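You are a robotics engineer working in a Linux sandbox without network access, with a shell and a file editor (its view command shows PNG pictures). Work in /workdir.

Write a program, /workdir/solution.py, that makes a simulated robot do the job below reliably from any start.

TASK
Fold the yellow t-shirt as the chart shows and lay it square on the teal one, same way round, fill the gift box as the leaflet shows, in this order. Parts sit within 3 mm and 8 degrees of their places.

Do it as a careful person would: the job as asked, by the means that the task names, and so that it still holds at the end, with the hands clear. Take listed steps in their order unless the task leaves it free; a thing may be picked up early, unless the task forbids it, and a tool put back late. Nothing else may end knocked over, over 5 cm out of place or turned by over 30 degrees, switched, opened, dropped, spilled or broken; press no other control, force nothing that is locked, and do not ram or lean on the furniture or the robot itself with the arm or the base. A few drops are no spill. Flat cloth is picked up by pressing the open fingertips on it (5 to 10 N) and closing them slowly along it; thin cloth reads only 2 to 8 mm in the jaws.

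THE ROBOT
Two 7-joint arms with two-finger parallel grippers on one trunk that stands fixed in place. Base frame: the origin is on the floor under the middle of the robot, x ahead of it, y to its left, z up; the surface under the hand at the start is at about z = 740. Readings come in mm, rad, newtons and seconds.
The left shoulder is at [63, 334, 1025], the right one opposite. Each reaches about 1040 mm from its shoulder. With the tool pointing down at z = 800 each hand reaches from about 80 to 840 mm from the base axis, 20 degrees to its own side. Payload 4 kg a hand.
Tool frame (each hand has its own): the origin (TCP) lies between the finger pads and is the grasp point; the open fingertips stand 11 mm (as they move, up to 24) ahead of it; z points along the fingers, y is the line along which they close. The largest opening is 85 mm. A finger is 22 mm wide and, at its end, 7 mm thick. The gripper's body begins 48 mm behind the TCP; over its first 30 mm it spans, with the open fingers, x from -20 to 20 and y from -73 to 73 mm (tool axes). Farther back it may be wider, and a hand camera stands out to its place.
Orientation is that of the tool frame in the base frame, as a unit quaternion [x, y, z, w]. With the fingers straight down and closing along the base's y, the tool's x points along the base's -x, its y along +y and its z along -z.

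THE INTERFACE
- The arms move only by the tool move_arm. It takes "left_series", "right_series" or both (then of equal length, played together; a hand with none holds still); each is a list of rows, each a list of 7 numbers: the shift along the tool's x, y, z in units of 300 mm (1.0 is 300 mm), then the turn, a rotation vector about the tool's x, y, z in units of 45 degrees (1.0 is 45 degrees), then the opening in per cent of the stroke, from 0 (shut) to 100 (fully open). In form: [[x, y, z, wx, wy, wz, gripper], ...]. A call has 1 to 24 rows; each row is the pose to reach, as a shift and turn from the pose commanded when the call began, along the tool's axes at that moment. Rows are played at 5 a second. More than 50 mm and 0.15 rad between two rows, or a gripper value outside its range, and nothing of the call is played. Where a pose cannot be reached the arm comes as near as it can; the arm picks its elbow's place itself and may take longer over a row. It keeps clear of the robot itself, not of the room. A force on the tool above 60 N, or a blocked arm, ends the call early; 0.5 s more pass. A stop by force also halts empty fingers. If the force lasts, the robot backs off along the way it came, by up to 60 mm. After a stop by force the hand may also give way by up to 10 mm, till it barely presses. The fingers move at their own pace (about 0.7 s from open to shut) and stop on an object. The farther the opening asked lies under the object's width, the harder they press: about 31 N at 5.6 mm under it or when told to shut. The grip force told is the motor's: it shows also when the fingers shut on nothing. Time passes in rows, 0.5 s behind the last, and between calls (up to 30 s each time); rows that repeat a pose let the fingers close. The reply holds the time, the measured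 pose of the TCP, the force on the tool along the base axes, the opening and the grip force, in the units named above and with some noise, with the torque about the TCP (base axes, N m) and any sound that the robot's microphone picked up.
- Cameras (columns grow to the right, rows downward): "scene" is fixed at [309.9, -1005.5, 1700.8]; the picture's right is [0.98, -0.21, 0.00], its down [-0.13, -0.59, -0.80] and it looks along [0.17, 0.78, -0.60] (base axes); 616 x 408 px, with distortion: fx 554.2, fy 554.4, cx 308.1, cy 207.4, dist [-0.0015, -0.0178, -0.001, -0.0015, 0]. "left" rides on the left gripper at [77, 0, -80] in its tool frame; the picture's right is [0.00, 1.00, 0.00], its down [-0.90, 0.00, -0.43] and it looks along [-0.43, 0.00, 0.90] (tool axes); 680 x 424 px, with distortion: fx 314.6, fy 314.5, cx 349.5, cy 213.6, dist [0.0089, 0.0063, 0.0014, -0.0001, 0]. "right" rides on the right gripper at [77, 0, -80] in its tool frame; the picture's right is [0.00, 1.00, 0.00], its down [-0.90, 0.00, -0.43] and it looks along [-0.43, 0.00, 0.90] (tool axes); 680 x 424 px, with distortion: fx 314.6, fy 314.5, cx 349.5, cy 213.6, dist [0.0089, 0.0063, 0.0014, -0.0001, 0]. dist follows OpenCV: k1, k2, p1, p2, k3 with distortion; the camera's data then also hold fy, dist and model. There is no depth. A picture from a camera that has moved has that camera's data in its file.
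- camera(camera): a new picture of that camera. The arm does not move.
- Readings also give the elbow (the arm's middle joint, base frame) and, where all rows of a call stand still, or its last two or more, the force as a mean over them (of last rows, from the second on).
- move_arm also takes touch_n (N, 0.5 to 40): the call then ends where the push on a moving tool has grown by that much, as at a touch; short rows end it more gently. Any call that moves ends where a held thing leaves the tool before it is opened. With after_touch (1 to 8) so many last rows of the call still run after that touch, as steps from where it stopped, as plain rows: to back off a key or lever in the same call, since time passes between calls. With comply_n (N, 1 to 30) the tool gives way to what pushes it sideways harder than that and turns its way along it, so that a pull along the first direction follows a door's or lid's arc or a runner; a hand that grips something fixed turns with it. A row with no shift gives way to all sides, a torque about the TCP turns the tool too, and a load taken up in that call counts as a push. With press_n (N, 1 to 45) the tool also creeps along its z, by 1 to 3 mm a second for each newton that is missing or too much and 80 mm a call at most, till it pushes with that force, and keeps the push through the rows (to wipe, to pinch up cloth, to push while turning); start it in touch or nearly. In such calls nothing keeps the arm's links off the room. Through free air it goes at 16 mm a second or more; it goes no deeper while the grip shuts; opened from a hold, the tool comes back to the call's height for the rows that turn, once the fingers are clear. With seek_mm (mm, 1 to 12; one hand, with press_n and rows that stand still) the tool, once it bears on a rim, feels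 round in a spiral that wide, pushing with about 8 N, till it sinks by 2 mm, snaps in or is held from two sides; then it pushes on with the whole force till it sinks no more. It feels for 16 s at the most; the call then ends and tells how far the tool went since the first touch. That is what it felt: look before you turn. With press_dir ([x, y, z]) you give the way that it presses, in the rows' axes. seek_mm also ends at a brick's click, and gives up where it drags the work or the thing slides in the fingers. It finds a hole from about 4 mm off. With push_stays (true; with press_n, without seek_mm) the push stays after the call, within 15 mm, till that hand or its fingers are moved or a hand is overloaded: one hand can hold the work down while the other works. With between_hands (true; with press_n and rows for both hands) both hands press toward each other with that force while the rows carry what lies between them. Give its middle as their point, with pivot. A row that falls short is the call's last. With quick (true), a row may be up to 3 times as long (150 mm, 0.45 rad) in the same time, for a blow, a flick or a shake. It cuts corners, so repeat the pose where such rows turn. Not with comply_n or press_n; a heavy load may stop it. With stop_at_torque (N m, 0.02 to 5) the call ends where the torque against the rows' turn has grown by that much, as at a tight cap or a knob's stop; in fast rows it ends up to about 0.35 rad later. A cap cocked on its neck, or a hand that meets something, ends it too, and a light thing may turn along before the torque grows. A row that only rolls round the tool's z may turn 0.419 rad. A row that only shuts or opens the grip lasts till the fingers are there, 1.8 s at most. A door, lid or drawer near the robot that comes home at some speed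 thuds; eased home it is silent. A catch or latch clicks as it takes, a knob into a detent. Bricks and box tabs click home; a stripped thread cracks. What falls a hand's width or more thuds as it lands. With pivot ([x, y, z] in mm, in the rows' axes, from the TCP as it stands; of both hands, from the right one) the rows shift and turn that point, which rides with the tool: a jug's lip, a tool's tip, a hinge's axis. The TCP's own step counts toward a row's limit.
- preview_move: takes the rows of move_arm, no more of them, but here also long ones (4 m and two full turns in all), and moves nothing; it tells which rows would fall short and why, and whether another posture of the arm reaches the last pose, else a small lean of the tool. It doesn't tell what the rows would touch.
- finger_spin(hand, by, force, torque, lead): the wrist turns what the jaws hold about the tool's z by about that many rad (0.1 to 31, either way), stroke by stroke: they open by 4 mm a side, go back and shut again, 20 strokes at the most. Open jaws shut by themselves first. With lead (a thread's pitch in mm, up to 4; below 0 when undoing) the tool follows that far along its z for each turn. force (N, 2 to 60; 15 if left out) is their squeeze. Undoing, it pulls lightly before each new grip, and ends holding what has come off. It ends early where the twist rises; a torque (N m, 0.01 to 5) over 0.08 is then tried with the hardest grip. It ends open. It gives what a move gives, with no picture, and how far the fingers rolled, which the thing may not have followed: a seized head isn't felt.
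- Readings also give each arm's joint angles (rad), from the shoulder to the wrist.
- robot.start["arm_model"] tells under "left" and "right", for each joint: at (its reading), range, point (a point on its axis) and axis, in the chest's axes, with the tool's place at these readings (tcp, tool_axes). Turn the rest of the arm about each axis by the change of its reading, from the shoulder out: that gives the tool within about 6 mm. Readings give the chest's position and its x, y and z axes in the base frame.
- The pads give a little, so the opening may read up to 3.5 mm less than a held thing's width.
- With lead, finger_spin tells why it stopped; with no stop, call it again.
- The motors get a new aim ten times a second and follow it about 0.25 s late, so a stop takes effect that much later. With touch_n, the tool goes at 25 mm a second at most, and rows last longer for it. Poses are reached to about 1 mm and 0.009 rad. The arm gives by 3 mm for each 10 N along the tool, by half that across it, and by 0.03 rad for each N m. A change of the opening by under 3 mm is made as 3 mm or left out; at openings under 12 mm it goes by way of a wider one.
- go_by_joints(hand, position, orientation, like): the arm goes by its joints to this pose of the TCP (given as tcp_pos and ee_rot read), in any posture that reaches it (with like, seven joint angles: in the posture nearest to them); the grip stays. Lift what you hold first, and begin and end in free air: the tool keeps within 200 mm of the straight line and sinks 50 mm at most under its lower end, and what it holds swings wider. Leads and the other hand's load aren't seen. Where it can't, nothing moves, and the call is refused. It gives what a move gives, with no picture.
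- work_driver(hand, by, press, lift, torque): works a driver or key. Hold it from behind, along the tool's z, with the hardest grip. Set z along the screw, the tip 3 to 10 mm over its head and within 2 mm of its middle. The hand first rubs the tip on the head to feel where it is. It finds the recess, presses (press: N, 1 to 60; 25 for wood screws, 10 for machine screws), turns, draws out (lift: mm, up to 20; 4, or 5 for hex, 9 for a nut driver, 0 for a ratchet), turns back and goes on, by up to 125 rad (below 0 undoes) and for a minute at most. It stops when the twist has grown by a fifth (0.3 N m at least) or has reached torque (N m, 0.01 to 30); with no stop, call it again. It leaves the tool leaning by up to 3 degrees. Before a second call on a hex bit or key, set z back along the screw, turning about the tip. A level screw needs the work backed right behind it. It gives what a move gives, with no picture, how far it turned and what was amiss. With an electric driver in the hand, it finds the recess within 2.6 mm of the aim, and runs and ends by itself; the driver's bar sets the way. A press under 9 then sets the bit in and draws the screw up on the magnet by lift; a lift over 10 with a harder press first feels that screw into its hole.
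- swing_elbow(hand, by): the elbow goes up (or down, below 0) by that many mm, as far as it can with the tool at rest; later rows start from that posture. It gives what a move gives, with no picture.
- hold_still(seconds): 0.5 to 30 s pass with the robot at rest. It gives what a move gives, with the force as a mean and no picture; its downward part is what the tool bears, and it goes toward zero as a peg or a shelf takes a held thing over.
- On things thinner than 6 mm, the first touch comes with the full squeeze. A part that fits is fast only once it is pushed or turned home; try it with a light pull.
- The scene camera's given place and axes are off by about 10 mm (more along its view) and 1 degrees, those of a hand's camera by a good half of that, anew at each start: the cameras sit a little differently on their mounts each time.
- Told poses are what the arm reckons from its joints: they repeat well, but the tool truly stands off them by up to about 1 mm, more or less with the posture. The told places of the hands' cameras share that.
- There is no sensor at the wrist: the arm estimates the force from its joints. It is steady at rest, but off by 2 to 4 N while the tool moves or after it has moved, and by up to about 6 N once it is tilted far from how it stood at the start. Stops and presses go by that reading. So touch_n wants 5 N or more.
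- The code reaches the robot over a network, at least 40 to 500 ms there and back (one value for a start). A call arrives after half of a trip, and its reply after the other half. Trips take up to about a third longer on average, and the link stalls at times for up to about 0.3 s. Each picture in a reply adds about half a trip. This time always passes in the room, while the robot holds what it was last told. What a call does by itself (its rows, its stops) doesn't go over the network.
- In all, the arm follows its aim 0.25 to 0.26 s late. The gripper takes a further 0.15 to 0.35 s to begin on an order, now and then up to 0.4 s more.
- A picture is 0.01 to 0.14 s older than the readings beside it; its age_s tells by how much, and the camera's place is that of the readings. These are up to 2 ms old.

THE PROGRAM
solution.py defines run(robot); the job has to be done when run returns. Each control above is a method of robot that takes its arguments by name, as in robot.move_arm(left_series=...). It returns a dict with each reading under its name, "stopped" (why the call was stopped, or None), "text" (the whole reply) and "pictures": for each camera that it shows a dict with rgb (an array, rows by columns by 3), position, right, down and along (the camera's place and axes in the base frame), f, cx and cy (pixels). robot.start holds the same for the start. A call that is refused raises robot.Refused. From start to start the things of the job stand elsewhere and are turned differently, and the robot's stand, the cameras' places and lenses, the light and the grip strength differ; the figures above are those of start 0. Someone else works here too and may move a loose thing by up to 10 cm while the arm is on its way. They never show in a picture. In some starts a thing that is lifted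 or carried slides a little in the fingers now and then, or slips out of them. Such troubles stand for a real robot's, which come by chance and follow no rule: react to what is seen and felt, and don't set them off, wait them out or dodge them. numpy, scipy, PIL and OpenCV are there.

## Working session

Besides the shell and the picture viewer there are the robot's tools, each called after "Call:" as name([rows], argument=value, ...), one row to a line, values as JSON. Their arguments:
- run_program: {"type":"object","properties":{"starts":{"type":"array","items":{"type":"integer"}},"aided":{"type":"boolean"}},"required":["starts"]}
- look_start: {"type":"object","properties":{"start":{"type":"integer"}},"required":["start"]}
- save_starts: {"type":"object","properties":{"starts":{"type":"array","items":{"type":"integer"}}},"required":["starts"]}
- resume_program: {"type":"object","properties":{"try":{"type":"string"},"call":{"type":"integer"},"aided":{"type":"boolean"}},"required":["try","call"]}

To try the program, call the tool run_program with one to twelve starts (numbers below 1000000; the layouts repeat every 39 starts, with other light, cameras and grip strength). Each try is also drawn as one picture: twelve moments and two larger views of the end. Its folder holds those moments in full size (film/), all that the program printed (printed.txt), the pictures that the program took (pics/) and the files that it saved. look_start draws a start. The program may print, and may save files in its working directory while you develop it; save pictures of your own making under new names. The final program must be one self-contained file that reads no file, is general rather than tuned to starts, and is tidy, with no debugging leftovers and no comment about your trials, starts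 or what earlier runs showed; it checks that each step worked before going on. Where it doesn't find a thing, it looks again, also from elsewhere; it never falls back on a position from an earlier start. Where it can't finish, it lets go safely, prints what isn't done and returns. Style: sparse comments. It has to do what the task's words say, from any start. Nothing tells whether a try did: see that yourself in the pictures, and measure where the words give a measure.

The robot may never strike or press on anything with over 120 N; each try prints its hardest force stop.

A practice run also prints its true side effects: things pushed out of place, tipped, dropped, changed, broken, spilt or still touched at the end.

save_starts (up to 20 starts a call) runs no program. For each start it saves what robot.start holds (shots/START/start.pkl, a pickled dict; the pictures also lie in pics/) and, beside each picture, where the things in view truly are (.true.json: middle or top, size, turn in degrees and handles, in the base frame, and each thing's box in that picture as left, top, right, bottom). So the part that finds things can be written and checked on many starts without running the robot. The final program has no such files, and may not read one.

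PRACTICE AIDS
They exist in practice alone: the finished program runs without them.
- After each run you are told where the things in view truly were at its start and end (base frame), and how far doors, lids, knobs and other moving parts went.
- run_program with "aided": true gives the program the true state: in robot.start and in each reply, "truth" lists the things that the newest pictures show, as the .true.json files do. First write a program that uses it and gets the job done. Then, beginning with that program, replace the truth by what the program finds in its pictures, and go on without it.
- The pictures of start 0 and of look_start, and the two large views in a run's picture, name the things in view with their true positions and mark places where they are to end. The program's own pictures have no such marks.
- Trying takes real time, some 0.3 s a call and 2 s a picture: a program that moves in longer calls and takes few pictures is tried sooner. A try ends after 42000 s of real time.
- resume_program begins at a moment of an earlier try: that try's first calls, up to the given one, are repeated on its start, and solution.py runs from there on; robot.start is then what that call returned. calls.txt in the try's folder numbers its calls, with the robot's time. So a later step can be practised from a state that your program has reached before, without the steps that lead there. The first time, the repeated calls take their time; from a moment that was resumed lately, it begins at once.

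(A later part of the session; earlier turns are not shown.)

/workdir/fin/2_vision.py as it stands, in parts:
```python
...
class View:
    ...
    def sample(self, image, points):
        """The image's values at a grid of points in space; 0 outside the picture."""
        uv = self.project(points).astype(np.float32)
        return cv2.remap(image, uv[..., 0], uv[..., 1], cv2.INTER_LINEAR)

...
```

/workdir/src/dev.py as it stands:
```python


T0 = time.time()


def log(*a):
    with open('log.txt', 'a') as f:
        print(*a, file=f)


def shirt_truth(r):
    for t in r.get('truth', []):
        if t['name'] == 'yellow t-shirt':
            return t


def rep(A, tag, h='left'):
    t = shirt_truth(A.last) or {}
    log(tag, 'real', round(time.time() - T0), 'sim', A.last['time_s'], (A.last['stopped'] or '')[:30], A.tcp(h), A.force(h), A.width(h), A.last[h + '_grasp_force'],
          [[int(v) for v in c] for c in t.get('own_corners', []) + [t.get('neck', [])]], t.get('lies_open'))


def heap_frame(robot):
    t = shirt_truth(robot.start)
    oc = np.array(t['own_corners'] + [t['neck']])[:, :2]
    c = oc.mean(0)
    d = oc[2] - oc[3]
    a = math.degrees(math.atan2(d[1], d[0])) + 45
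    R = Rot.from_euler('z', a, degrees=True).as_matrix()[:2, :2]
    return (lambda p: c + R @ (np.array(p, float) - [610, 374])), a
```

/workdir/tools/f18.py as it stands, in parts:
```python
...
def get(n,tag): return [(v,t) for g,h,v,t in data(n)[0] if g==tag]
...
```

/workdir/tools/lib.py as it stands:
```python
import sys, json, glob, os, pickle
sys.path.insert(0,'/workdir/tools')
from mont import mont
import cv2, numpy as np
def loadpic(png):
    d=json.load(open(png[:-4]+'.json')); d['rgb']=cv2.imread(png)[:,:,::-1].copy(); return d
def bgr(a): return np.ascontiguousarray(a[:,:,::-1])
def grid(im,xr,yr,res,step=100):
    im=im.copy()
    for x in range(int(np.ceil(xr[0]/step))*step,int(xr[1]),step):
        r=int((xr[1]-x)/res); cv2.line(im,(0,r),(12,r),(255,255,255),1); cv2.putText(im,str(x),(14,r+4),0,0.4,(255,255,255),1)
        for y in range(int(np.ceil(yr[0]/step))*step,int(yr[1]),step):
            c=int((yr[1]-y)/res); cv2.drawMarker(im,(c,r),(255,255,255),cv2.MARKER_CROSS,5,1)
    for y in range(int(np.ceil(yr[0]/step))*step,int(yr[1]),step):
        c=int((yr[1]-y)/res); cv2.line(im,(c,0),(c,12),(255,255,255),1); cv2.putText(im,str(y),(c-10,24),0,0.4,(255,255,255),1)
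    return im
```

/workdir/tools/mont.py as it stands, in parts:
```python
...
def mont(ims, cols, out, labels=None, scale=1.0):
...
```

```bash
cd /workdir && cat fin/3_things.py src/base.py build.sh
```

```text
# The box and its parts

def block(x, y, z, radius=0.0):
    corners = np.array(list(itertools.product((-1, 1), repeat=3)), float)
    if not radius:
        return corners * vec(x, y, z) / 2
    ball = np.array([unit(v) for v in itertools.product((0, 1), repeat=3) if any(v)]) * radius
    return (corners[:, None] * (vec(x, y, z) / 2 - radius + ball)).reshape(-1, 3)


def drum(diameter, low, high):
    return np.array([heading(a) * diameter / 2 + z * UP for z in (low, high) for a in range(0, 360, 15)])


# In a part's own frame the jaws close along y. pocket and yaw are in the box's frame; hold is the fingertips' height.
Part = namedtuple("Part", "name colour size solids round pocket yaw hold squeeze")
PARTS = (
    Part("glasses case", (122, 14), (125, 50, 38), [block(125, 50, 38, 10)], False, (57.7, -106.6), 0, 22, 6),
    Part("strap tin", None, (40, 40, 34), [drum(40, -17, 17)], True, (-39.9, -80.8), 0, 21.5, 6),
    Part("mist bottle", (59, 22), (28, 28, 86), [drum(28, -43, 18), drum(20, 18, 43)], True, (-39.9, -137.5), 0, 40, 5),
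    Part("wipes box", (214, 15), (24, 42, 60), [block(24, 42, 60)], False, (-97.6, -131.5), 0, 36, 2.2),
    Part("sun stick", (-46, 19), (22, 22, 62), [drum(22, -31, 31)], True, (-97.6, -75.9), 90, 38, 5),
)
BOX_SIZE, FLOOR, FOAM, RIM, TEAL_TOP = (262, 332), TABLE + 4, TABLE + 23.2, TABLE + 28, TABLE + 25
Pose = namedtuple("Pose", "p rot")


def standing(pose):
    return pose.rot.apply(UP)[2] > 0.9


def part_mask(view, part):
    return view.colour(*part.colour) if part.colour else view.neutral()


def silhouette(view, part, pose):
    """The part as it would cover the picture: a window of the picture and the cover in it."""
    hulls = [cv2.convexHull(view.project(pose.p + pose.rot.apply(solid)).astype(np.float32))[:, 0] for solid in part.solids]
    size = np.array(view.grey.shape[::-1])
    low = np.clip(np.vstack(hulls).min(0) - 8, 0, size - 1).astype(int)
    high = np.clip(np.vstack(hulls).max(0) + 9, low + 1, size).astype(int)
    cover = np.zeros((high - low)[::-1], np.uint8)
    for hull in hulls:
        inset = hull - 0.6 * np.sign(hull - hull.mean(0))
        cv2.fillConvexPoly(cover, np.rint((inset - low) * 16).astype(np.int32), 255, cv2.LINE_AA, 4)
    return np.s_[low[1]:high[1], low[0]:high[0]], cover / np.float32(255)


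def fit_part(view, mask, part, place, start, steps):
    """The pose place(x) in which the part covers the mask best, and how well, from 0 to 1."""
    def misfit(x):
        window, cover = silhouette(view, part, place(x))
        return -float(np.sum(cover * (mask[window] - 0.3)))

    simplex = np.vstack([start, start + np.diag(steps)])
    pose = place(minimize(misfit, start, method="Nelder-Mead", options={"initial_simplex": simplex, "xatol": 0.05, "fatol": 0.5}).x)
    window, cover = silhouette(view, part, pose)
    shared = float(np.sum(cover * mask[window]))
    return pose, shared / (cover.sum() + mask[window].sum() - shared + 1e-6)


def rests(part):
    """The ways in which the part can lie on the table, upright first."""
    fallen = [Rot.from_euler(axis, angle, degrees=True) for axis, angle in (("y", 90), ("x", 90))]
    return [Rot.identity()] + fallen[:1 if part.round else 2]


def find_part(view, part, allowed, fallen=False):
    """The part's pose on the table and the quality of the match, among the places that are allowed."""
    mask, best = part_mask(view, part) * view.clear(), (None, 0)
    for blob in blobs(morph(mask > 0.5, cv2.MORPH_CLOSE, 5 if part.colour is None else 2 * int(5000 / (view.eye[2] - TABLE) / 2) + 1), 30):
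        rows, columns = np.nonzero(blob)
        middle = view.on_plane([columns.mean(), rows.mean()], TABLE + part.size[2] / 2)[0]
        area = silhouette(view, part, Pose(middle, Rot.identity()))[1].sum()
        if not (allowed(middle) and 0.25 * area < len(rows) < 4 * area):
            continue
        for k, rest in enumerate(rests(part) if fallen else rests(part)[:1]):
            z = TABLE + np.abs(rest.apply(part.size)[2]) / 2

            def place(x):
                return Pose(at(x, z), turned(x[2]) * rest if len(x) > 2 else rest)

            starts = [middle[:2]] if part.round and k == 0 else [np.r_[middle[:2], yaw] for yaw in range(0, 360 if part.round else 180, 60)]
            for start in starts:
                pose, quality = fit_part(view, mask, part, place, start, (4, 4, 20)[:len(start)])
                best = max(best, (pose, quality * (0.9 if k else 1)), key=lambda found: found[1])
    return best


def find_box(view):
    """The box's frame from its red walls: the foam is on its right, the teal shirt on its left."""
    reds, teals = blobs(morph(view.colour(*RED) > 0.5, cv2.MORPH_CLOSE, 3), 300), blobs(view.colour(*TEAL) > 0.5, 1000)
    for red in reds[:4] if teals else []:
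        corner = view.on_plane(np.argwhere(red)[:, ::-1], RIM)[:, :2].astype(np.float32)
        middle, size, angle = cv2.minAreaRect(corner)
        teal = view.on_plane(np.argwhere(teals[0]).mean(0)[::-1], TEAL_TOP)[0]
        if np.abs(np.sort(size) - BOX_SIZE).max() < 20:
            across = angle + (90 if size[0] > size[1] else 0)
            guess = bearing(teal[:2] - middle) - 90
            return Frame(middle, guess + wrap(across - guess, 180))
    return None


def rim(middle, size, z, round_, brighter):
    """Points round a rim in the box's frame, each with a second one along the rim and a third on its brighter side."""
    x, y = np.array(size[:2]) / 2 + 0.55
    if round_:
        spots = [(heading(a) * x, a) for a in range(0, 360, 12)]
    else:
        spots = [(heading(a) * out + heading(a + 90) * u, a)
                 for a, out, half in ((0, x, y), (90, y, x), (180, x, y), (270, y, x)) for u in np.arange(4 - half, half - 3, 5)]
    return np.array([(p, p + heading(a + 90), p + brighter * heading(a)) for p, a in spots]) + at(middle, z)


def fit_box(view, box, empty):
    """The box's frame from the edges of the foam and its empty pockets, and how many of their points agree with it."""
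    rims = [rim(part.pocket, part.size, FOAM - 2, part.round, 1) for part in empty] + [rim((0, -106.6), (251.5, 108.4), FOAM, False, -1)]
    rims = np.concatenate(rims)
    rims = rims[view.sample(view.clear(), box.point(*rims[:, 0].T)[None])[0] > 0.9].transpose(1, 0, 2)
    if rims.shape[1] < 30:
        return box, 0
    pivot = rims[0].mean(0) * (1, 1, 0)
    image = cv2.GaussianBlur(np.log(view.grey + 10), (0, 0), 0.7)

    def frame(x):
        yaw = box.yaw + x[2]
        return Frame(box.point(*pivot) + at(x, 0) - turned(yaw).apply(pivot), yaw)

    def seen(x, k=0):
        return view.project(frame(x).point(*rims[k].T))

    x = np.zeros(3)
    across = edge_normals(seen(x), seen(x, 1), seen(x, 2))
    gy, gx = np.gradient(cv2.GaussianBlur(image, (0, 0), 1.3))

    def contrast(x):
        u, v = np.rint(seen(x)).astype(int).clip(0, np.array(image.shape[::-1]) - 1).T
        return np.minimum(gx[v, u] * across[:, 0] + gy[v, u] * across[:, 1], 0.04).sum()

    x = max((vec(dx, dy, 0) for dx in np.arange(-9, 9.1, 1.5) for dy in np.arange(-9, 9.1, 1.5)), key=contrast)
    for reach in (4, 2.5, 2):
        hits, rise = edge_near(image, seen(x), across, reach)

        def misses(x):
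            return np.sum((seen(x) - hits) * across, 1) * (rise > 0.025)

        x = least_squares(lambda x: np.r_[misses(x), 0.3 * x[2]], x, loss="cauchy", f_scale=0.7).x
    return frame(x), int(np.sum((rise > 0.025) & (np.abs(misses(x)) < 0.8)))
import itertools
import math
import time

import cv2
import numpy as np
from scipy.ndimage import map_coordinates
from scipy.optimize import least_squares
from scipy.spatial.transform import Rotation as Rot, Slerp

HANDS = ("left", "right")
CAMERA_AT = np.array([76.5, 0, -80.6])
CAMERA_AXES = np.array([[0, 1, 0], [-0.9026, 0, -0.4305], [-0.4305, 0, 0.9026]])


def vec(*a):
    return np.array(a, float)


def down(yaw=0.0, lean=0.0, toward=0.0):
    """Fingers down with the camera on the side yaw, then leant so that the tips swing toward that bearing (degrees)."""
    t = math.radians(toward)
    return Rot.from_rotvec(math.radians(lean) * vec(math.sin(t), -math.cos(t), 0)) * Rot.from_euler("zx", [-yaw, 180], degrees=True)


def posture(h, p, rot):
    """Yaw, counted without passing the wrist's end, and the rotation vector of the lean."""
    z = rot.apply([0, 0, 1])
    swing = vec(z[1], -z[0], 0) * math.acos(np.clip(-z[2], -1, 1)) / max(math.hypot(z[0], z[1]), 1e-9)
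    out = bearing(p - shoulder(h))
    return out + wrap(bearing((Rot.from_rotvec(-swing) * rot).apply([1, 0, 0])) - out), swing


class Arms:
    def __init__(self, robot):
        self.robot = robot
        self.last = robot.start
        self.pos, self.rot, self.grip = {}, {}, {}
        for h in HANDS:
            self.sync(h)
            self.grip[h] = min(100.0, self.width(h) / 0.85)

    def sync(self, h):
        self.pos[h] = self.tcp(h)
        self.rot[h] = Rot.from_quat(self.last[h + "_ee_rot"])

    def tcp(self, h):
        return np.array(self.last[h + "_tcp_pos"], float)

    def width(self, h):
        return float(self.last[h + "_gripper_width"])

    def force(self, h):
        return np.array(self.last[h + "_contact_force"], float)

    def rows(self, h, poses):
        inv = self.rot[h].inv()
        return [[*map(float, inv.apply(p - self.pos[h]) / 300), *map(float, (inv * r).as_rotvec() / (math.pi / 4)), float(g)]
                for p, r, g in poses]

    def play(self, paths, **opts):
        n = len(next(iter(paths.values())))
        for i in range(0, n, 24):
            part = {h: p[i:i + 24] for h, p in paths.items()}
            self.last = self.robot.move_arm(**{h + "_series": self.rows(h, p) for h, p in part.items()}, **opts)
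            for h, p in part.items():
                self.pos[h], self.rot[h], self.grip[h] = p[-1]
            if self.last["stopped"] or "out of reach" in self.last["text"]:
                log("SHORT", self.last["stopped"], [l for l in self.last["text"].split("\n") if "out of reach" in l])
                for h in part:
                    self.sync(h)
                break
        return self.last

    def line(self, h, start, end, n):
        (p0, r0), (p1, r1) = start, end
        (y0, s0), (y1, s1) = posture(h, p0, r0), posture(h, p1, r1)
        return [(p0 + (p1 - p0) * f, Rot.from_rotvec(s0 + (s1 - s0) * f) * down(y0 + (y1 - y0) * f)) for f in np.arange(1, n + 1) / n]

    def go(self, step=45.0, turn=0.14, hold=0, opts=None, **goals):
        ends, n = {}, 1
        for h, g in goals.items():
            p, r, w = (list(g) + [None, None])[:3]
            p, r = self.pos[h] if p is None else np.array(p, float), self.rot[h] if r is None else r
            ends[h] = (p, r, self.grip[h] if w is None else w)
            fine = Rot.concatenate([self.rot[h]] + [q for _, q in self.line(h, (self.pos[h], self.rot[h]), (p, r), 8)])
            n = max(n, math.ceil(np.linalg.norm(p - self.pos[h]) / step), math.ceil(8 * (fine[:-1].inv() * fine[1:]).magnitude().max() / turn))
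        paths = {h: [(*pose, w) for pose in self.line(h, (self.pos[h], self.rot[h]), (p, r), n)] + [(p, r, w)] * hold for h, (p, r, w) in ends.items()}
        return self.play(paths, **(opts or {}))

    def look(self, cam):
        r = self.robot.camera(camera=cam)
        for t in r.get("truth", []):
            if t["name"] == "yellow t-shirt":
                self.truth = t
        return View(r["pictures"][cam])

    def jump(self, h, pos, rot, like):
        self.last = self.robot.go_by_joints(hand=h, position=[float(v) for v in pos], orientation=[float(v) for v in rot.as_quat()], like=[float(v) for v in like])
        self.pos[h], self.rot[h] = np.array(pos, float), rot

    def ready(self, h, pos, rot):
        ch = Chain(self.robot.start, h)
        s = 1 if h == "left" else -1
        az = math.atan2(pos[1] - 330 * s, pos[0] - 60)
        q, e = ch.solve(np.array(pos, float), rot, [-s * az, 0.5, 0, 1.4, 0, 1.24, 0], rounds=80)
        self.jump(h, pos, rot, q)


def aim(eye, target, up=(0, 0, 1)):
    """Tool pose that puts the hand's camera at eye, looking at target."""
    eye = np.array(eye, float)
    a = np.array(target, float) - eye
    a /= np.linalg.norm(a)
    r = np.cross(a, up)
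    r /= np.linalg.norm(r)
    cam = np.array([r, np.cross(a, r), a]).T
    mount = np.array([[0, 1, 0], [-0.903, 0, -0.43], [-0.43, 0, 0.903]]).T
    rot = Rot.from_matrix(cam @ mount.T)
    return eye - rot.apply([77, 0, -80]), rot


def lean_for(h, p, least=-40):
    """Bearing from the shoulder to p, and the lean nearest to upright at which the arm reaches it with ease."""
    d = np.array(p, float) - vec(60, 330 if h == "left" else -330, 1025)
    r = math.hypot(d[0], d[1])
    for lean in sorted(range(least, 110, 2), key=abs):
        a = math.radians(lean)
        u, v = r - 310 * math.sin(a), d[2] + 310 * math.cos(a)
        c = (u * u + v * v - 421 ** 2 - 314 ** 2) / (2 * 421 * 314)
        if math.cos(2.35) < c < math.cos(0.5):
            q4 = math.acos(c)
            q2 = math.atan2(u, v) - math.atan2(314 * math.sin(q4), 421 + 314 * c)
            if abs(math.pi - a - q2 - q4) < 1.85:
                return lean, math.degrees(math.atan2(d[1], d[0]))
    return 80, math.degrees(math.atan2(d[1], d[0]))


def easy(h, p, yaw, least=-40):
    return down(yaw, *lean_for(h, p, least))
#!/bin/bash
cd /workdir; cat src/base.py src/vision0.py src/kin.py src/dev.py src/keys.py src/cloth.py src/calib.py "$@" > solution.py; python3 -c "import solution"
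```

```bash
cd /workdir && cat src/exp7.py src/exp12.py src/cloth.py src/dev.py
```

```text
def squeeze(A, hs):
    for k in range(4):
        for h in hs: rep(A, 'squeeze', h)
        weak = [h for h in hs if A.last[h + '_grasp_force'] < 12]
        if not weak:
            return
        A.play({h: [(A.pos[h], A.rot[h], g) for g in (4, 0)] for h in weak})

def run(robot):
    A = Arms(robot)
    H, a = heap_frame(robot)
    n = which(robot); bx, by = STARTS[n][1]
    k = [12, 25, 31, 26].index(n)
    yc = by + 470; front = bx - 470
    p = H((532, 404))
    A.ready('left', [*p, 950], down(-10 + a))
    A.ready('right', [520, -200, 1050], down(0))
    A.go(right=([540, yc-420, 1030], down(90, 100, 90)), left=([*p, 800], None, 40))
    A.go(left=([*p, 766.5], None, 40), step=20); rep(A, 'down')
    q, r = A.pos['left'], A.rot['left']
    A.play({'left': [(q, r, g) for g in [[0], [30, 20, 0], [0], [28, 15, 0]][k]]}); rep(A, 'shut')
    A.go(left=(q + vec(0, 0, 6), None))
    squeeze(A, ['left'])
    A.go(left=([*p, 1000], None)); rep(A, 'up')
    yaw = [-75, 20][k % 2]
    A.go(left=([540, yc-40, 1380], down(yaw, 45, yaw*0.25)), hold=8); rep(A, 'lift')
    A.look('right')
    c = np.array(A.truth['own_corners'][2])
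    g = c + vec(0, 5 if k % 2 else 12, 20)
    A.go(right=(g - vec(0, 100, -15), down(90, 80, 90), 70)); A.look('right')
    c = np.array(A.truth['own_corners'][2])
    g = c + vec(0, 5 if k % 2 else 12, 20)
    A.go(right=(g, None), step=35, hold=1); A.look('right')
    A.go(right=(None, None, 0)); squeeze(A, ['right'])
    xs = front + 520
    A.go(left=([600, yc + 130, 1280], down(-90, 30, -20)), right=([600, yc - 150, 1080], down(90, 50, 70)))
    half = 200
    def two(x, z, half, yl=-90, yr=90, **kw):
        pl, pr = [x, yc + half, z], [x, yc - half, z]
        A.go(left=(pl, easy('left', pl, yl)), right=(pr, easy('right', pr, yr)), **kw)
    two(xs, 1100, half, hold=2); rep(A, 'spread'); rep(A, 'spread', 'right')
    A.look('scene')
    two(xs - 30, 1020, half, step=35)
    two(xs - 300, 830, half, step=40)
    two(front + 120, 790, half, step=40); rep(A, 'laid')
    A.go(left=(None, None, 50), right=(None, None, 50))
    A.go(left=(A.pos['left'] + vec(0, 20, 120), None), right=(A.pos['right'] + vec(0, -20, 120), None))
    A.go(left=([front+260, yc, 1120], down(0, 25, 0), 100), right=([480, yc-350, 1000], down(30))); rep(A, 'look')
    A.look('left')
    c = np.array(A.truth['own_corners'])
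    cs = sorted(c[:2], key=lambda p: -p[1])
    u = (cs[0] - cs[1]); u[2] = 0; u /= np.linalg.norm(u); v = vec(-u[1], u[0], 0)
    pl, pr = cs[0] - u * 14 + v * 10, cs[1] + u * 14 + v * 10
    ll, bl = lean_for('left', [*pl[:2], 766]); lr, br = lean_for('right', [*pr[:2], 766])
    def at(p, lean, b, dz):
        s, c = math.sin(math.radians(lean)), math.cos(math.radians(lean))
        off = 24 * s - (8 * c if lean > 5 else 0)
        return vec(p[0] - off * math.cos(math.radians(b)), p[1] - off * math.sin(math.radians(b)), 742 + 24 * c + 8 * abs(s) + dz), down(b, lean, b)
    log('leans', ll, bl, lr, br)
    A.go(left=(*at(pl, ll, bl, 40), 40), right=(*at(pr, lr, br, 40), 40))
    A.go(left=at(pl, ll, bl, 0), right=at(pr, lr, br, 0), step=20); rep(A, 'down'); rep(A, 'down', 'right')
    A.go(left=(None, None, 0), right=(None, None, 0))
    A.go(left=(A.pos['left'] + vec(0, 0, 6), None), right=(A.pos['right'] + vec(0, 0, 6), None)); squeeze(A, HANDS)
    A.look('left'); A.look('right')
    half = 122
    two(front + 300, 1000, half, -20, 40)
    two(max(front + 60, 330), 1200, half, -20, 40, hold=3); rep(A, 'hang'); rep(A, 'hang', 'right')
    A.look('scene')
    two(max(front + 100, 370), 1090, half, -20, 40, step=35)
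    two(front + 420, 830, half, -10, 35, step=40)
    two(front + 500, 785, half, -10, 35, step=40); rep(A, 'laid')
    A.go(left=(None, None, 50), right=(None, None, 50))
    A.go(left=(A.pos['left'] + vec(0, 20, 120), None), right=(A.pos['right'] + vec(0, -20, 120), None))
    A.go(left=([front+270, yc, 1150], down(0, 25, 0), 100), right=([480, yc-400, 1000], down(30))); rep(A, 'look')
    A.look('left')


def save(name, o):
    im = o.rgb[::-1, ::-1, ::-1].copy()
    for s in range(-300, 301, 50):
        for t in range(-300, 301, 50):
            cv2.drawMarker(im, (o.span - 1 - t, o.span - 1 - s), (255, 255, 255), cv2.MARKER_CROSS, 9 if s == 0 or t == 0 else 3, 1)
    cv2.imwrite(name + '.jpg', im)


SNAP = [0]
def snap(A, tag, *cams):
    for c in cams:
        v = A.look(c); SNAP[0] += 1
        cv2.imwrite('p%02d_%s_%s.jpg' % (SNAP[0], tag, c), v.rgb[:, :, ::-1])
    return v


def gaze(eye, target, roll):
    pos, rot = aim(eye, target, np.r_[heading(roll), 0.3])
    rot = rot * Rot.from_euler('y', -10, degrees=True)
    return np.array(eye, float) - rot.apply([77, 0, -80]), rot


def survey(A, c, z=1370, tag='sv'):
    A.go(left=(*gaze([c[0] - 20, c[1], z], [c[0] + 10, c[1], 740], 0), 100), right=(*gaze([c[0] - 40, c[1] - 300, 900], [c[0], c[1], 740], 90), 100), step=49, turn=0.149)
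    snap(A, tag, 'right')
    r = A.robot.camera(camera='left'); v = View(r['pictures']['left'])
    if not hasattr(A, 'fix'):
        A.fix = mount_error(View(r['pictures']['left']), cv2.cvtColor(v.rgb, cv2.COLOR_RGB2GRAY).astype(np.float32)); log('fix', A.fix)
    t = shirt_truth(r); log('truth', {k: t[k] for k in ('centre', 'top_z', 'lies_open')}, 'sim', r.get('time_s'))
    return v.correct(A.fix)


def stances(h, points, across, least=0):
    """Grips with a level closing line that reach all the points, with how far that line is off the wanted one."""
    out = bearing(np.mean(points, 0) - shoulder(h))
    found = []
    for off in range(-165, 181, 15):
        yaw = across + 90 + off
        if abs(wrap(yaw - out)) <= 115:
            for lean in range(least, 56, 4):
                rot = down(yaw, lean, yaw)
                if all(reaches(h, tips(p, rot), rot) for p in points):
                    found.append((abs(wrap(off, 180)) + 0.4 * lean + 0.1 * abs(wrap(yaw - out)), abs(wrap(off, 180)), yaw, lean))
                    break
    return sorted(found)


def clear(A, paths):
    t = A.robot.preview_move(**{h + '_series': A.rows(h, p) for h, p in paths.items()})['text']
    log('preview', t[:250].replace('\n', ' '))
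    return 'every row is in reach' in t


def pinch(A, grips, opening=40):
    A.go(**{h: (tips(p + vec(0, 0, 45), r), r, opening) for h, (p, r, d) in grips.items()})
    A.go(**{h: (tips(p, r), r) for h, (p, r, d) in grips.items()}, step=20)
    for h in grips: rep(A, 'down', h)
    A.play({h: [(A.pos[h] + d * f, A.rot[h], g * opening) for f, g in ((0, .66), (.33, .33), (.66, 0), (1, 0))] for h, (p, r, d) in grips.items()})
    A.go(**{h: (A.pos[h] + vec(0, 0, 6), None) for h in grips})
    for h in grips: rep(A, 'up6', h)
    weak = [h for h in grips if A.last[h + '_grasp_force'] < 12]
    if weak:
        A.play({h: [(A.pos[h], A.rot[h], g) for g in (4, 0)] for h in weak})
        for h in weak: rep(A, 'squeezed', h)


def arc(p, q, r0, r1, n=12, rise=0.8):
    d = np.linalg.norm((q - p)[:2]); hgt = q[2] - p[2]
    R = (d * d + hgt * hgt) / (2 * d); end = math.pi - math.asin(hgt / R); u = np.r_[unit((q - p)[:2]), 0]
    sl = Slerp([0, 1], Rot.concatenate([r0, r1])); out = []
    for k in range(1, n + 1):
        f = end * k / n
        x = p + u * R * (1 - math.cos(f)) + vec(0, 0, max(R * math.sin(f) * (1 - (1 - rise) * math.sin(math.pi * k / n)), 6))
        out.append((tips(x, sl(k / n)), sl(k / n), 0))
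    return out


def choose(A, options, build):
    plans = {h: [(o, build(h, o[1], down(o[2], o[3], o[2]))) for o in options[h]] for h in HANDS}
    def poses(plan):
        (p, r, d), path = plan
        return [(tips(p + vec(0, 0, 60), r), r), (tips(p, r), r)] + path[1::3]
    ranked = []
    for (a, pa), (b, pb) in itertools.product(plans['left'], plans['right']):
        g = min(gap(x, y) for x, y in zip(poses(pa), poses(pb)))
        ranked.append((a[0] + b[0] + 4 * max(0, 35 - g), g, a, b, {'left': pa, 'right': pb}))
    ranked.sort(key=lambda r: r[0])
    for cost, g, a, b, plan in ranked[:10]:
        paths = {}
        for h, ((p, r, d), path) in plan.items():
            paths[h] = [(*x, 40) for x in A.line(h, (A.pos[h], A.rot[h]), (tips(p + vec(0, 0, 60), r), r), 8)] + [(tips(p, r), r, 40)] + path[1::2]
        log('try', round(cost), 'gap', round(g), a, b)
        if clear(A, paths):
            return plan
    raise RuntimeError('no stance')


def sides(A, o, deg):
    c = o.origin
    P = lambda s, t, z=742.5: np.r_[o.at(s, t), z]
    for k in (1, -1):
        hem = o.tip(1, k); sl = o.tip(-0.2, k)
        hem = vec(np.median(o.end(1, *sorted((110 * k, 135 * k)))[1]), np.median(o.side(k, hem[0] - 40, hem[0] - 20)[1]))
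        ss, ts = o.side(k, -135, -75)
        sl = vec(-105, k * np.percentile(k * ts, 40))
        log('hem', hem, 'sleeve', sl)
        pts = {'left': hem - [20, 13 * k], 'right': sl - [0, 14 * k]}
        inward = np.r_[-k * o.n, 0]
        line = {'left': 88, 'right': 93}
        def build(h, off, r):
            s, t = pts[h]
            y = r.apply([0, 1, 0]); d = y * (y @ inward) * 15
            free = max(abs(t) - d @ inward - line[h] - 9 - 50 * math.sin(math.radians(off)) ** 2, 22)
            q = P(s, k * (line[h] - math.sqrt(free ** 2 - 18 ** 2)), 768)
            return (P(s, t), r, d), arc(P(s, t) + d, q, r, down(posture(h, q, r)[0], 38, deg + 90) if h == 'right' and k < 0 else r)
        options = {h: stances(h, [P(*pts[h]), P(pts[h][0], 0, 790)], deg + 90) for h in HANDS}
        plans = choose(A, options, build)
        A.go(**{h: (tips(g[0] + vec(0, 0, 60), g[1]), g[1], 40) for h, (g, path) in plans.items()})
        pinch(A, {h: g for h, (g, path) in plans.items()})
        A.play({h: path for h, (g, path) in plans.items()})
        log('ends', [(h, ((A.pos[h] + A.rot[h].apply([0, 0, 24]))[:2] - c) @ o.n) for h in HANDS])
        snap(A, 'held', 'left', 'right')
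        A.go(left=(None, None, 30), right=(None, None, 30))
        A.go(**{h: (A.pos[h] + 10 * inward + vec(0, 0, 50), None) for h in HANDS})
        snap(A, 'let', 'left', 'right')
        A.go(**{h: (tips(P(pts[h][0], k * 115, 800), A.rot[h]), None, 0) for h in HANDS})
        A.go(**{h: (tips(P(pts[h][0], k * 105, 763), A.rot[h]), None, 0) for h in HANDS})
        A.go(**{h: (tips(P(pts[h][0], k * {'left': 15, 'right': -20}[h], 763), A.rot[h]), None, 0) for h in HANDS}, step=20)
        A.go(**{h: (A.pos[h] + vec(0, 0, 70), None) for h in HANDS})
        v = survey(A, c)
        o = Outline(v, c, deg, z=748); save('s%d' % (2 - (k > 0)), o)
        log('sides', [[int(np.median(o.side(k, s, s + 20)[1])) for k in (1, -1)] for s in (-180, -100, 0, 100, 180)], 'ends', o.tip(1, 0), o.tip(-1, 0))
    return o


def hem_up(A, o, deg):
    c = o.origin
    P = lambda s, t, z=742.5: np.r_[o.at(s, t), z]
    hem = np.median(o.end(1, -60, 60)[1]); top = o.tip(-1, 0)[0]
    pts = {h: vec(hem - 13, np.median(o.side(k, hem - 40, hem - 15)[1]) - 18 * k) for h, k in zip(HANDS, (1, -1))}
    back = np.r_[-o.a, 0]; fold = top + 222
    def build(h, off, r):
        s, t = pts[h]
        y = r.apply([0, 1, 0]); d = y * (y @ back) * 15
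        free = s - d @ back - fold - 18 - 50 * math.sin(math.radians(off)) ** 2
        q = P(fold - math.sqrt(free ** 2 - 30 ** 2), t + d[:2] @ o.n, 790)
        return (P(s, t), r, d), arc(P(s, t) + d, q, r, down(posture(h, P(s, t), r)[0]), 16, 0.75)
    plans = choose(A, {h: stances(h, [P(*pts[h])], deg) for h in HANDS}, build)
    A.go(**{h: (tips(g[0] + vec(0, 0, 60), g[1]), g[1], 40) for h, (g, path) in plans.items()})
    pinch(A, {h: g for h, (g, path) in plans.items()})
    A.play({h: path[:8] for h, (g, path) in plans.items()})
    snap(A, 'mid', 'left', 'right', 'scene')
    A.play({h: path[8:] for h, (g, path) in plans.items()})
    snap(A, 'held', 'left', 'right')
    A.go(left=(None, None, 40), right=(None, None, 40))
    A.go(**{h: (A.pos[h] + 45 * back - vec(0, 0, 6), None) for h in HANDS}, step=20)
    A.go(**{h: (A.pos[h] + vec(0, 0, 70), None) for h in HANDS})
    v = survey(A, o.at(-110, 0), z=1150)
    o = Outline(v, c, deg, z=755); save('s3', o)
    return o


def turn_over(A, o, deg, bx, by):
    P = lambda s, t, z=742.5: np.r_[o.at(s, t), z]
    top = o.tip(-1, 0)[0]; fold = np.median(o.end(1, -60, 60)[1])
    log('packet', top, fold, [[int(np.median(o.side(k, s, s + 20)[1])) for k in (1, -1)] for s in (-190, -120, -50)])
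    back = np.r_[-o.a, 0]
    pts = {}
    for h, k in zip(HANDS, (1, -1)):
        t = np.median(o.side(k, fold - 50, fold - 20)[1]) - 18 * k
        pts[h] = vec(np.median(o.end(1, t - 10, t + 10)[1]) - 10, t)
    def build(h, off, r):
        y = r.apply([0, 1, 0]); d = y * (y @ back) * 17
        p = P(*pts[h], 748)
        return (p, r, d), [(tips(p + d + vec(-40, 0, 300) * f, r), r, 0) for f in (.25, .5, .75, 1)]
    plans = choose(A, {h: stances(h, [P(*pts[h])], deg) for h in HANDS}, build)
    A.go(**{h: (tips(g[0] + vec(0, 0, 60), g[1]), g[1], 50) for h, (g, path) in plans.items()})
    pinch(A, {h: g for h, (g, path) in plans.items()}, 50)
    snap(A, 'pk', 'left', 'right')
    half = np.linalg.norm(A.pos['left'] - A.pos['right']) / 2 + 2
    yaws = {h: posture(h, A.pos[h], A.rot[h])[0] - deg for h in HANDS}
    L = fold - top - 25
    def two(x, y, z, **kw):
        g = {}
        for h, k in (('left', 1), ('right', -1)):
            p = vec(x, y + k * half, z); r = easy(h, p + vec(0, 0, 24), yaws[h]); g[h] = (p - r.apply([0, 0, 24]), r)
        A.go(**g, **kw)
    m = o.at(fold - 30, 0)
    two(m[0] - 50, m[1], 742 + 130, step=35)
    two(m[0] - 110, m[1], 742 + 330, step=35, hold=2); rep(A, 'hang'); rep(A, 'hang', 'right')
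    snap(A, 'hang', 'scene', 'left', 'right')
    near, yt = bx - 3 - 111, by + 55
    two(near + 100, yt, 770 + L + 90)
    two(near + 232, yt, 770 + L + 25, hold=3); snap(A, 'over', 'scene')
    two(near + 20, yt, 770 + 40, step=25); rep(A, 'laid'); rep(A, 'laid', 'right')
    snap(A, 'laid', 'left', 'right', 'scene')
    A.go(left=(None, None, 45), right=(None, None, 45))
    A.go(**{h: (A.pos[h] + vec(-20, 0, 90), None) for h in HANDS})
    A.go(left=(*gaze([bx - 100, yt + 330, 930], [bx, yt, 770], -90), 100), right=(*gaze([bx - 30, yt, 1130], [bx, yt, 770], 0), 100))
    v = snap(A, 'end', 'left', 'right'); log('truth', A.truth)
    save('s4', Outline(v, vec(bx - 3, yt), 0, z=785))


def run(robot):
    A = Arms(robot)
    c, deg = vec(560, 232), 3
    v = survey(A, c)
    o, deg = body_frame(v, c, deg); save('s0', o)
    o = sides(A, o, deg)
    o = hem_up(A, o, deg)
    turn_over(A, o, deg, 720, -230)


TABLE = 740.0


def unit(v):
    return np.asarray(v, float) / np.linalg.norm(v)


def bearing(v):
    return math.degrees(math.atan2(v[1], v[0]))


def heading(deg):
    return vec(math.cos(math.radians(deg)), math.sin(math.radians(deg)))


def wrap(deg, period=360):
    return (deg + period / 2) % period - period / 2


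def shoulder(h):
    return vec(60, 330 if h == "left" else -330, 1025)


def yellowness(rgb):
    r, g, b = cv2.split(cv2.GaussianBlur(rgb, (0, 0), 0.7).astype(np.float32) + 4)
    return np.minimum((r - b) / (r + g + b) - 0.17, np.minimum(g / r - 0.52, 1.05 - g / r))


class Outline:
    """The shirt's silhouette in a frame on the table: s runs along the bearing, t to its left."""

    def __init__(self, view, origin, deg, z=TABLE + 3, span=330):
        self.origin, self.a, self.n, self.span = np.array(origin[:2], float), heading(deg), heading(deg + 90), span
        S, T = np.meshgrid(np.arange(-span, span), np.arange(-span, span), indexing="ij")
        pts = np.dstack([self.origin + S[..., None] * self.a + T[..., None] * self.n, np.full(S.shape, z)])
        uv = view.project(pts).astype(np.float32)
        self.rgb = cv2.remap(view.rgb, uv[..., 0], uv[..., 1], cv2.INTER_LINEAR)
        m = (cv2.remap(yellowness(view.rgb), uv[..., 0], uv[..., 1], cv2.INTER_LINEAR, borderValue=-1) > 0).astype(np.uint8)
        m = cv2.morphologyEx(m, cv2.MORPH_OPEN, np.ones((5, 5), np.uint8))
        c = max(cv2.findContours(m, cv2.RETR_EXTERNAL, cv2.CHAIN_APPROX_NONE)[0], key=cv2.contourArea)
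        self.mask = cv2.drawContours(np.zeros_like(m), [c], -1, 1, -1)
        self.edge = c[:, 0, ::-1].astype(float) - span

    def at(self, s, t):
        return self.origin + s * self.a + t * self.n

    def side(self, sign, s0, s1):
        e = self.edge[(self.edge[:, 0] >= s0) & (self.edge[:, 0] <= s1)]
        ss = np.unique(e[:, 0])
        return ss, np.array([sign * (sign * e[e[:, 0] == s, 1]).max() for s in ss])

    def end(self, sign, t0, t1):
        e = self.edge[(self.edge[:, 1] >= t0) & (self.edge[:, 1] <= t1)]
        ts = np.unique(e[:, 1])
        return ts, np.array([sign * (sign * e[e[:, 1] == t, 0]).max() for t in ts])

    def tip(self, ds, dt):
        return self.edge[np.argmax(self.edge @ [ds, dt])]


def body_frame(view, origin, deg):
    """Outline in the frame of the shirt's body, with the origin 220 mm from the middle of the hem."""
    for _ in range(2):
        o = Outline(view, origin, deg)
        hem = np.median(o.end(1, -80, 80)[1])
        fits = [np.polyfit(*o.side(k, hem - 220, hem - 40), 1) for k in (1, -1)]
        mid = (fits[0] + fits[1]) / 2
        origin, deg = o.at(hem - 220, np.polyval(mid, hem - 220)), deg + math.degrees(math.atan(mid[0]))
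    return Outline(view, origin, deg), deg


def reaches(h, p, rot, most=712):
    return 290 < np.linalg.norm(p - rot.apply([0, 0, 310]) - shoulder(h)) < most


def tips(p, rot):
    """TCP that brings the lowest edge of the shut fingertips to p."""
    x, y = rot.apply(np.eye(3)[:2])[:, 2]
    return np.array(p, float) - rot.apply([-11 * np.clip(x / 0.15, -1, 1), -7 * np.clip(y / 0.15, -1, 1), 24])


def stance(h, points, yaw, period=180):
    """The most upright grip, with its camera as near to yaw as may be, in which the hand reaches all the points."""
    far = max(points, key=lambda p: np.linalg.norm((p - shoulder(h))[:2]))
    out = bearing(far - shoulder(h))
    yaw = out + wrap(yaw - out, period)
    for lean in range(0, 70, 3):
        for dev in ([yaw - out] if lean == 0 else [np.clip(yaw - out, -25, 25)]):
            rot = down(out + dev, lean, out + dev)
            if all(reaches(h, tips(p, rot), rot) for p in points):
                return rot
    return rot


def links(h, p, rot):
    """Points along the arm with its elbow up, each with the radius of the arm there."""
    top, wrist = shoulder(h), p - rot.apply([0, 0, 310])
    d = min(np.linalg.norm(wrist - top), 734)
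    u = unit(wrist - top)
    ahead = (d * d + 421 ** 2 - 314 ** 2) / (2 * d)
    elbow = top + u * ahead + unit(vec(0, 0, 1) - u * u[2]) * math.sqrt(max(421 ** 2 - ahead ** 2, 0))
    palm = p - rot.apply([0, 0, 110])
    arm = np.vstack([np.linspace(top, elbow, 9), np.linspace(elbow, wrist, 7), np.linspace(wrist, palm, 5)])
    hand = p + rot.apply([(0, 40, -60), (0, -40, -60), (75, 25, -85), (75, -25, -85), (0, 0, 0)])
    return np.vstack([arm, hand]), np.r_[np.full(16, 55), np.full(5, 45), np.full(5, 25)]


def gap(left, right):
    """Clearance between the arms in these two poses."""
    (a, ra), (b, rb) = links("left", *left[:2]), links("right", *right[:2])
    return (np.linalg.norm(a[:, None] - b, axis=2) - ra[:, None] - rb).min()


T0 = time.time()


def log(*a):
    with open('log.txt', 'a') as f:
        print(*a, file=f)


def shirt_truth(r):
    for t in r.get('truth', []):
        if t['name'] == 'yellow t-shirt':
            return t


def rep(A, tag, h='left'):
    t = shirt_truth(A.last) or {}
    log(tag, 'real', round(time.time() - T0), 'sim', A.last['time_s'], (A.last['stopped'] or '')[:30], A.tcp(h), A.force(h), A.width(h), A.last[h + '_grasp_force'],
          [[int(v) for v in c] for c in t.get('own_corners', []) + [t.get('neck', [])]], t.get('lies_open'))


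def heap_frame(robot):
    t = shirt_truth(robot.start)
    oc = np.array(t['own_corners'] + [t['neck']])[:, :2]
    c = oc.mean(0)
    d = oc[2] - oc[3]
    a = math.degrees(math.atan2(d[1], d[0])) + 45
    R = Rot.from_euler('z', a, degrees=True).as_matrix()[:2, :2]
    return (lambda p: c + R @ (np.array(p, float) - [610, 374])), a
```

```bash
cd /workdir && cat src/exp13.py tools/f18.py tools/t5.py tools/t6.py tools/mont.py src/keys.py; ls data data/017 runs | head -120
```

```text
def gaze(eye, target, roll):
    pos, rot = aim(eye, target, np.r_[heading(roll), 0.3])
    rot = rot * Rot.from_euler('y', -10, degrees=True)
    return np.array(eye, float) - rot.apply([77, 0, -80]), rot


def run(robot):
    import pickle
    A = Arms(robot)
    n = which(robot); bx, by = STARTS[n][1]
    rng = np.random.default_rng(n)
    seen = {t['name']: t for t in robot.start['truth']}
    out = []
    def look(h, tag):
        r = robot.camera(camera=h)
        for t in r.get('truth', []): seen[t['name']] = t
        p = dict(r['pictures'][h]); p['rgb'] = cv2.imencode('.png', p['rgb'])[1]
        out.append((tag, h, p, {t['name']: t for t in r.get('truth', [])}, A.last[h + '_tcp_pos'], A.last[h + '_ee_rot']))
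    for h, y in (('left', 300), ('right', -270)):
        A.ready(h, *gaze([520, y, 1380], [530, y, 740], 0))
    look('left', 'survey'); look('right', 'survey')
    c = np.array(seen['yellow t-shirt']['centre'], float)
    A.go(left=gaze([c[0] - 30, c[1], 1080], c, 0), hold=1); look('left', 'heap')
    A.go(left=([380, 450, 1050], down(0)))
    for p, yaw, lean in (((bx + 58, by - 106), 0, 15), ((bx - 40, by - 80), 0, 0), ((bx - 98, by - 131), 0, 0), ((bx - 98, by - 76), 90, 0)):
        A.go(right=([*p, 880], down(yaw, lean, yaw)), hold=1); look('right', 'pocket')
    A.go(right=([380, -450, 1000], down(0)))
    last = 'right'
    for name in ('small glasses case', 'strap tin', 'lens mist bottle', 'sun stick', 'wipes box'):
        if name not in seen: continue
        t = seen[name]; c = np.array(t['centre'], float)
        h = 'right' if c[1] < 0 else 'left'
        if h != last:
            A.go(**{last: ([400, 400 if last == 'left' else -400, 1000], down(0))})
        last = h
        o = bearing(c - shoulder(h))
        yaw = o + wrap(t['yaw'] + 90 - o, 180) if name in ('small glasses case', 'wipes box') else o
        if not reaches(h, vec(c[0], c[1], 880), down(yaw)): 
            A.go(**{h: ([*(c[:2] + rng.uniform(-6, 6, 2)), 880], down(yaw, 15, o))}, hold=1)
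        else:
            A.go(**{h: ([*(c[:2] + rng.uniform(-6, 6, 2)), 880], down(yaw))}, hold=1)
        look(h, name.split()[-1])
    pickle.dump((out, seen), open('data.pkl', 'wb'))
import sys,time; sys.path.insert(0,'/workdir/tools')
from lib import *
exec(''.join(open(f).read() for f in sorted(glob.glob('/workdir/fin/[0-9]*.py'))))
N=[0,3,5,9,11,16,22,26,31,35]
NAMES={'glasses case':'small glasses case','strap tin':'strap tin','mist bottle':'lens mist bottle','wipes box':'wipes box','sun stick':'sun stick'}
_c={}
def data(n):
    if n not in _c:
        out,seen=pickle.load(open(f'/workdir/runs/018_start{n}/data.pkl','rb'))
        for o in out: o[2]['rgb']=cv2.imdecode(o[2]['rgb'],1)
        fix=pickle.load(open(f'/workdir/data/fix{n}.pkl','rb'))
        cast={o[1]:colour_cast(View(o[2])) for o in out if o[0]=='survey'}
        _c[n]=([(o[0],o[1],View(o[2],fix[o[1]],cast[o[1]]),o[3]) for o in out],seen)
    return _c[n]
def get(n,tag): return [(v,t) for g,h,v,t in data(n)[0] if g==tag]
np.set_printoptions(precision=1,suppress=True,linewidth=200)
exec(open('/workdir/tools/f18.py').read())
for part in PARTS:
    print(part.name)
    for n in N:
        seen=data(n)[1]; t=seen[NAMES[part.name]]; b=np.array(seen['gift box']['centre']); c=np.array(t['centre'])
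        ok=lambda p: b[0]-470<p[0]<b[0]+120 and b[1]-420<p[1]<b[1]+720 and not (abs(p[0]-b[0])<131 and abs(p[1]-b[1])<166)
        s=''
        for v,_ in get(n,'survey')+get(n,NAMES[part.name].split()[-1]):
            t0=time.time(); pose,q=find_part(v,part,ok,fallen=v.eye[2]<1200)
            if pose is None: s+=' | none                        '; continue
            dy=0 if part.round else wrap(bearing(pose.rot.apply([1,0,0]))-t['yaw']-90,180)
            s+=' | %6.1f %6.1f %5.1f q%.2f %s %.1fs'%(*(pose.p-c)[:2],dy,q,'up' if standing(pose) else 'LY',time.time()-t0)
        print('%3d'%n,s)
exec(open('/workdir/tools/f18.py').read())
ims=[]
for n in N:
    seen=data(n)[1]; b=np.array(seen['gift box']['centre']); s=''
    for v,_ in get(n,'survey'):
        f=find_box(v); s+=' | none             ' if f is None else ' | %5.1f %5.1f %5.1f'%(*(f.origin-b)[:2],f.yaw)
    for k,(v,_) in enumerate(get(n,'pocket')):
        f,q=fit_box(v,Frame(b[:2]+np.random.uniform(-6,6,2),np.random.uniform(-1,1)),PARTS)
        s+=' || %5.1f %5.1f %5.1f q%.2f'%(*(f.point(-20,-106,0)-b-[-20,-106,0])[:2],f.yaw,q)
    print('%3d'%n,s)
import sys, cv2, numpy as np
def mont(ims, cols, out, labels=None, scale=1.0):
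    ims=[cv2.imread(i) if isinstance(i,str) else i for i in ims]
    if scale!=1: ims=[cv2.resize(i,None,fx=scale,fy=scale,interpolation=cv2.INTER_AREA if scale<1 else cv2.INTER_CUBIC) for i in ims]
    h=max(i.shape[0] for i in ims); w=max(i.shape[1] for i in ims)
    rows=(len(ims)+cols-1)//cols
    M=np.zeros((rows*h,cols*w,3),np.uint8)
    for k,i in enumerate(ims):
        if i.ndim==2: i=cv2.cvtColor(i,cv2.COLOR_GRAY2BGR)
        r,c=divmod(k,cols); M[r*h:r*h+i.shape[0],c*w:c*w+i.shape[1]]=i
        if labels: 
            cv2.putText(M,str(labels[k]),(c*w+4,r*h+18),0,0.6,(0,0,0),4);cv2.putText(M,str(labels[k]),(c*w+4,r*h+18),0,0.6,(255,255,255),1)
    cv2.imwrite(out,M)
if __name__=='__main__':
    import os
    mont(sys.argv[4:],int(sys.argv[2]),sys.argv[1],[os.path.basename(s) for s in sys.argv[4:]],float(sys.argv[3]))

STARTS = {0: ([531.7, 310.8, 1034.7, 441.6, -127.3, 1051.2], [720.0, -130.0]), 1: ([421.9, 183.0, 1073.3, 506.9, -197.4, 1020.6], [670.0, -130.0]), 2: ([525.6, 138.4, 1015.4, 478.5, -257.5, 1001.3], [770.0, -180.0]), 3: ([520.3, 155.1, 1014.7, 432.7, -330.1, 1080.2], [720.0, -230.0]), 4: ([497.3, 219.8, 1045.9, 501.3, -209.1, 1016.6], [720.0, -130.0]), 5: ([454.0, 72.1, 1076.3, 454.5, -299.1, 1068.0], [770.0, -280.0]), 6: ([440.2, 132.0, 1063.7, 486.3, -240.7, 1065.5], [720.0, -230.0]), 7: ([437.9, 140.8, 1067.3, 469.6, -273.2, 1005.0], [670.0, -180.0]), 8: ([419.7, 187.7, 1100.1, 519.9, -158.2, 1006.0], [720.0, -130.0]), 9: ([469.7, 274.0, 1098.5, 433.3, -153.6, 1073.0], [720.0, -80.0]), 10: ([524.7, 293.4, 994.1, 440.4, -132.3, 1061.5], [720.0, -80.0]), 11: ([515.2, 172.3, 1019.9, 467.3, -278.5, 1020.4], [670.0, -180.0]), 12: ([376.4, -2.6, 1052.1, 424.3, -340.7, 1090.3], [670.0, -380.0]), 13: ([419.9, 187.2, 1075.3, 497.0, -220.5, 1039.4], [770.0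, -180.0]), 14: ([502.0, 208.2, 1048.2, 428.3, -167.8, 1068.4], [720.0, -80.0]), 15: ([464.4, 282.1, 1036.0, 452.3, -82.4, 1040.3], [670.0, -30.0]), 16: ([502.0, 209.2, 1021.3, 430.1, -162.7, 1084.7], [670.0, -80.0]), 17: ([483.4, 247.8, 1069.9, 497.6, -219.5, 1054.4], [670.0, -80.0]), 18: ([501.2, 209.6, 1041.7, 495.3, -223.7, 1031.8], [720.0, -130.0]), 19: ([509.5, 188.9, 1026.6, 550.2, -380.6, 1029.5], [670.0, -180.0]), 20: ([501.3, 208.3, 1025.6, 425.8, -173.8, 1080.0], [720.0, -180.0]), 21: ([507.2, 194.0, 1023.8, 480.3, -255.3, 1069.4], [670.0, -130.0]), 22: ([415.9, 196.0, 1076.3, 407.4, -214.4, 1089.2], [720, -130]), 23: ([502.4, 207.5, 1019.8, 509.2, -191.0, 1018.5], [770.0, -80.0]), 24: ([441.4, 130.4, 1057.8, 412.5, -203.7, 1093.4], [770, -130]), 25: ([529.6, 123.6, 1003.1, 426.3, -337.5, 1080.0], [720.0, -230.0]), 26: ([444.5, 117.0, 1081.0, 421.3, -184.8, 1073.7], [670.0, -180.0]), 27: ([438.3, 138.6, 1088.9, 476.9, -260.3, 1066.5], [720.0, -130.0]), 28: ([506.2, 197.5, 1021.2, 417.4, -192.5, 1077.6], [770, -130]), 29: ([482.5, 248.7, 1076.3, 535.7, -90.4, 1005.6], [720.0, -30.0]), 30: ([428.7, 166.6, 1095.2, 528.0, -126.2, 1023.8], [670.0, -80.0]), 31: ([484.6, 246.4, 1009.3, 499.8, -212.5, 1029.5], [720.0, -130.0]), 32: ([416.4, 195.1, 1101.3, 435.1, -147.7, 1050.1], [670.0, -80.0]), 33: ([440.7, 132.1, 1052.7, 516.6, -362.0, 1046.6], [670.0, -180.0]), 34: ([486.1, 243.2, 1013.3, 497.1, -219.8, 1033.2], [770.0, -180.0]), 35: ([451.8, 84.9, 1040.3, 424.7, -339.1, 1077.3], [670.0, -280.0]), 36: ([507.2, 195.4, 1006.8, 506.0, -197.5, 1047.3], [670.0, -180.0]), 37: ([444.7, 116.7, 1080.0, 479.3, -256.1, 1000.3], [720.0, -180.0]), 38: ([507.1, 195.3, 1021.5, 445.8, -311.6, 1049.5], [670.0, -230.0])}

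def which(robot):
    k = np.r_[robot.start['left_tcp_pos'], robot.start['right_tcp_pos']]
    return min(STARTS, key=lambda i: np.linalg.norm(k - STARTS[i][0]))
data:
017
fix0.pkl
fix11.pkl
fix16.pkl
fix22.pkl
fix26.pkl
fix3.pkl
fix31.pkl
fix35.pkl
fix5.pkl
fix9.pkl

data/017:
057_left.json
057_left.png
059_right.json
059_right.png
060_left.json
060_left.png
071_left.json
071_left.png
072_right.json
072_right.png
076_left.json
076_left.png
077_right.json
077_right.png
084_right.json
084_right.png
085_left.json
085_left.png
096_left.json
096_left.png
097_right.json
097_right.png
101_left.json
101_left.png
102_right.json
102_right.png
109_right.json
109_right.png
110_left.json
110_left.png
121_left.json
121_left.png
122_right.json
122_right.png
123_scene.json
123_scene.png
125_left.json
125_left.png
126_right.json
126_right.png
132_right.json
132_right.png
133_left.json
133_left.png
141_left.json
141_left.png
142_right.json
142_right.png
145_scene.json
145_scene.png
146_left.json
146_left.png
147_right.json
147_right.png
150_scene.json
150_scene.png
152_left.json
152_left.png
153_right.json
153_right.png
154_scene.json
154_scene.png
159_left.json
159_left.png
160_right.json
160_right.png

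runs:
004_start0
005_start0
006_start0
007_start0
008_start0
008_start10
008_start4
009_start0
010_start11
010_start12
010_start16
010_start25
010_start26
010_start30
010_start31
010_start32
011_start12
011_start25
011_start26
011_start31
012_start25
013_start25
014_start0
014_start11
014_start16
014_start22
014_start26
014_start3
014_start31
014_start9
015_start25
016_start25
017_start25
018_start0
018_start11
018_start16
018_start22
018_start26
```

View /workdir/start0/pics/000_scene.png

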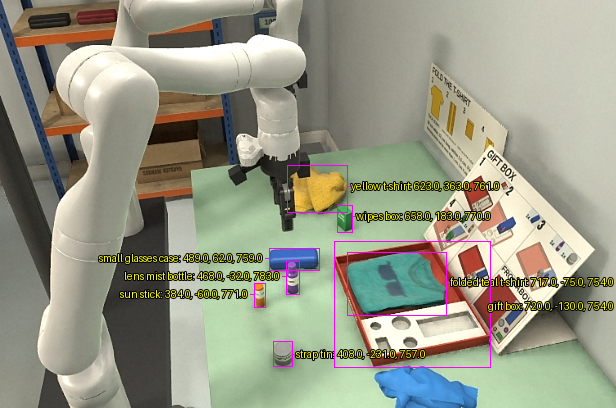

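```bash
cd /workdir && rm -f view/a.png && cat > /tmp/v.py <<'E'
exec(open('/workdir/tools/f18.py').read())
from mont import mont
ims=[]
for n in N:
    v,t=get(n,'heap')[0]
    c=np.array(t['yellow t-shirt']['centre'])
    S,T=np.meshgrid(np.arange(150,-150,-.8),np.arange(150,-150,-.8),indexing='ij')
    ims.append(v.sample(v.rgb,np.dstack([c[0]+S,c[1]+T,np.full(S.shape,745)]))[:,:,::-1].copy())
mont(ims,5,'/workdir/view/a.png',N)
E
python3 /tmp/v.py
```

```text
(no output)
```

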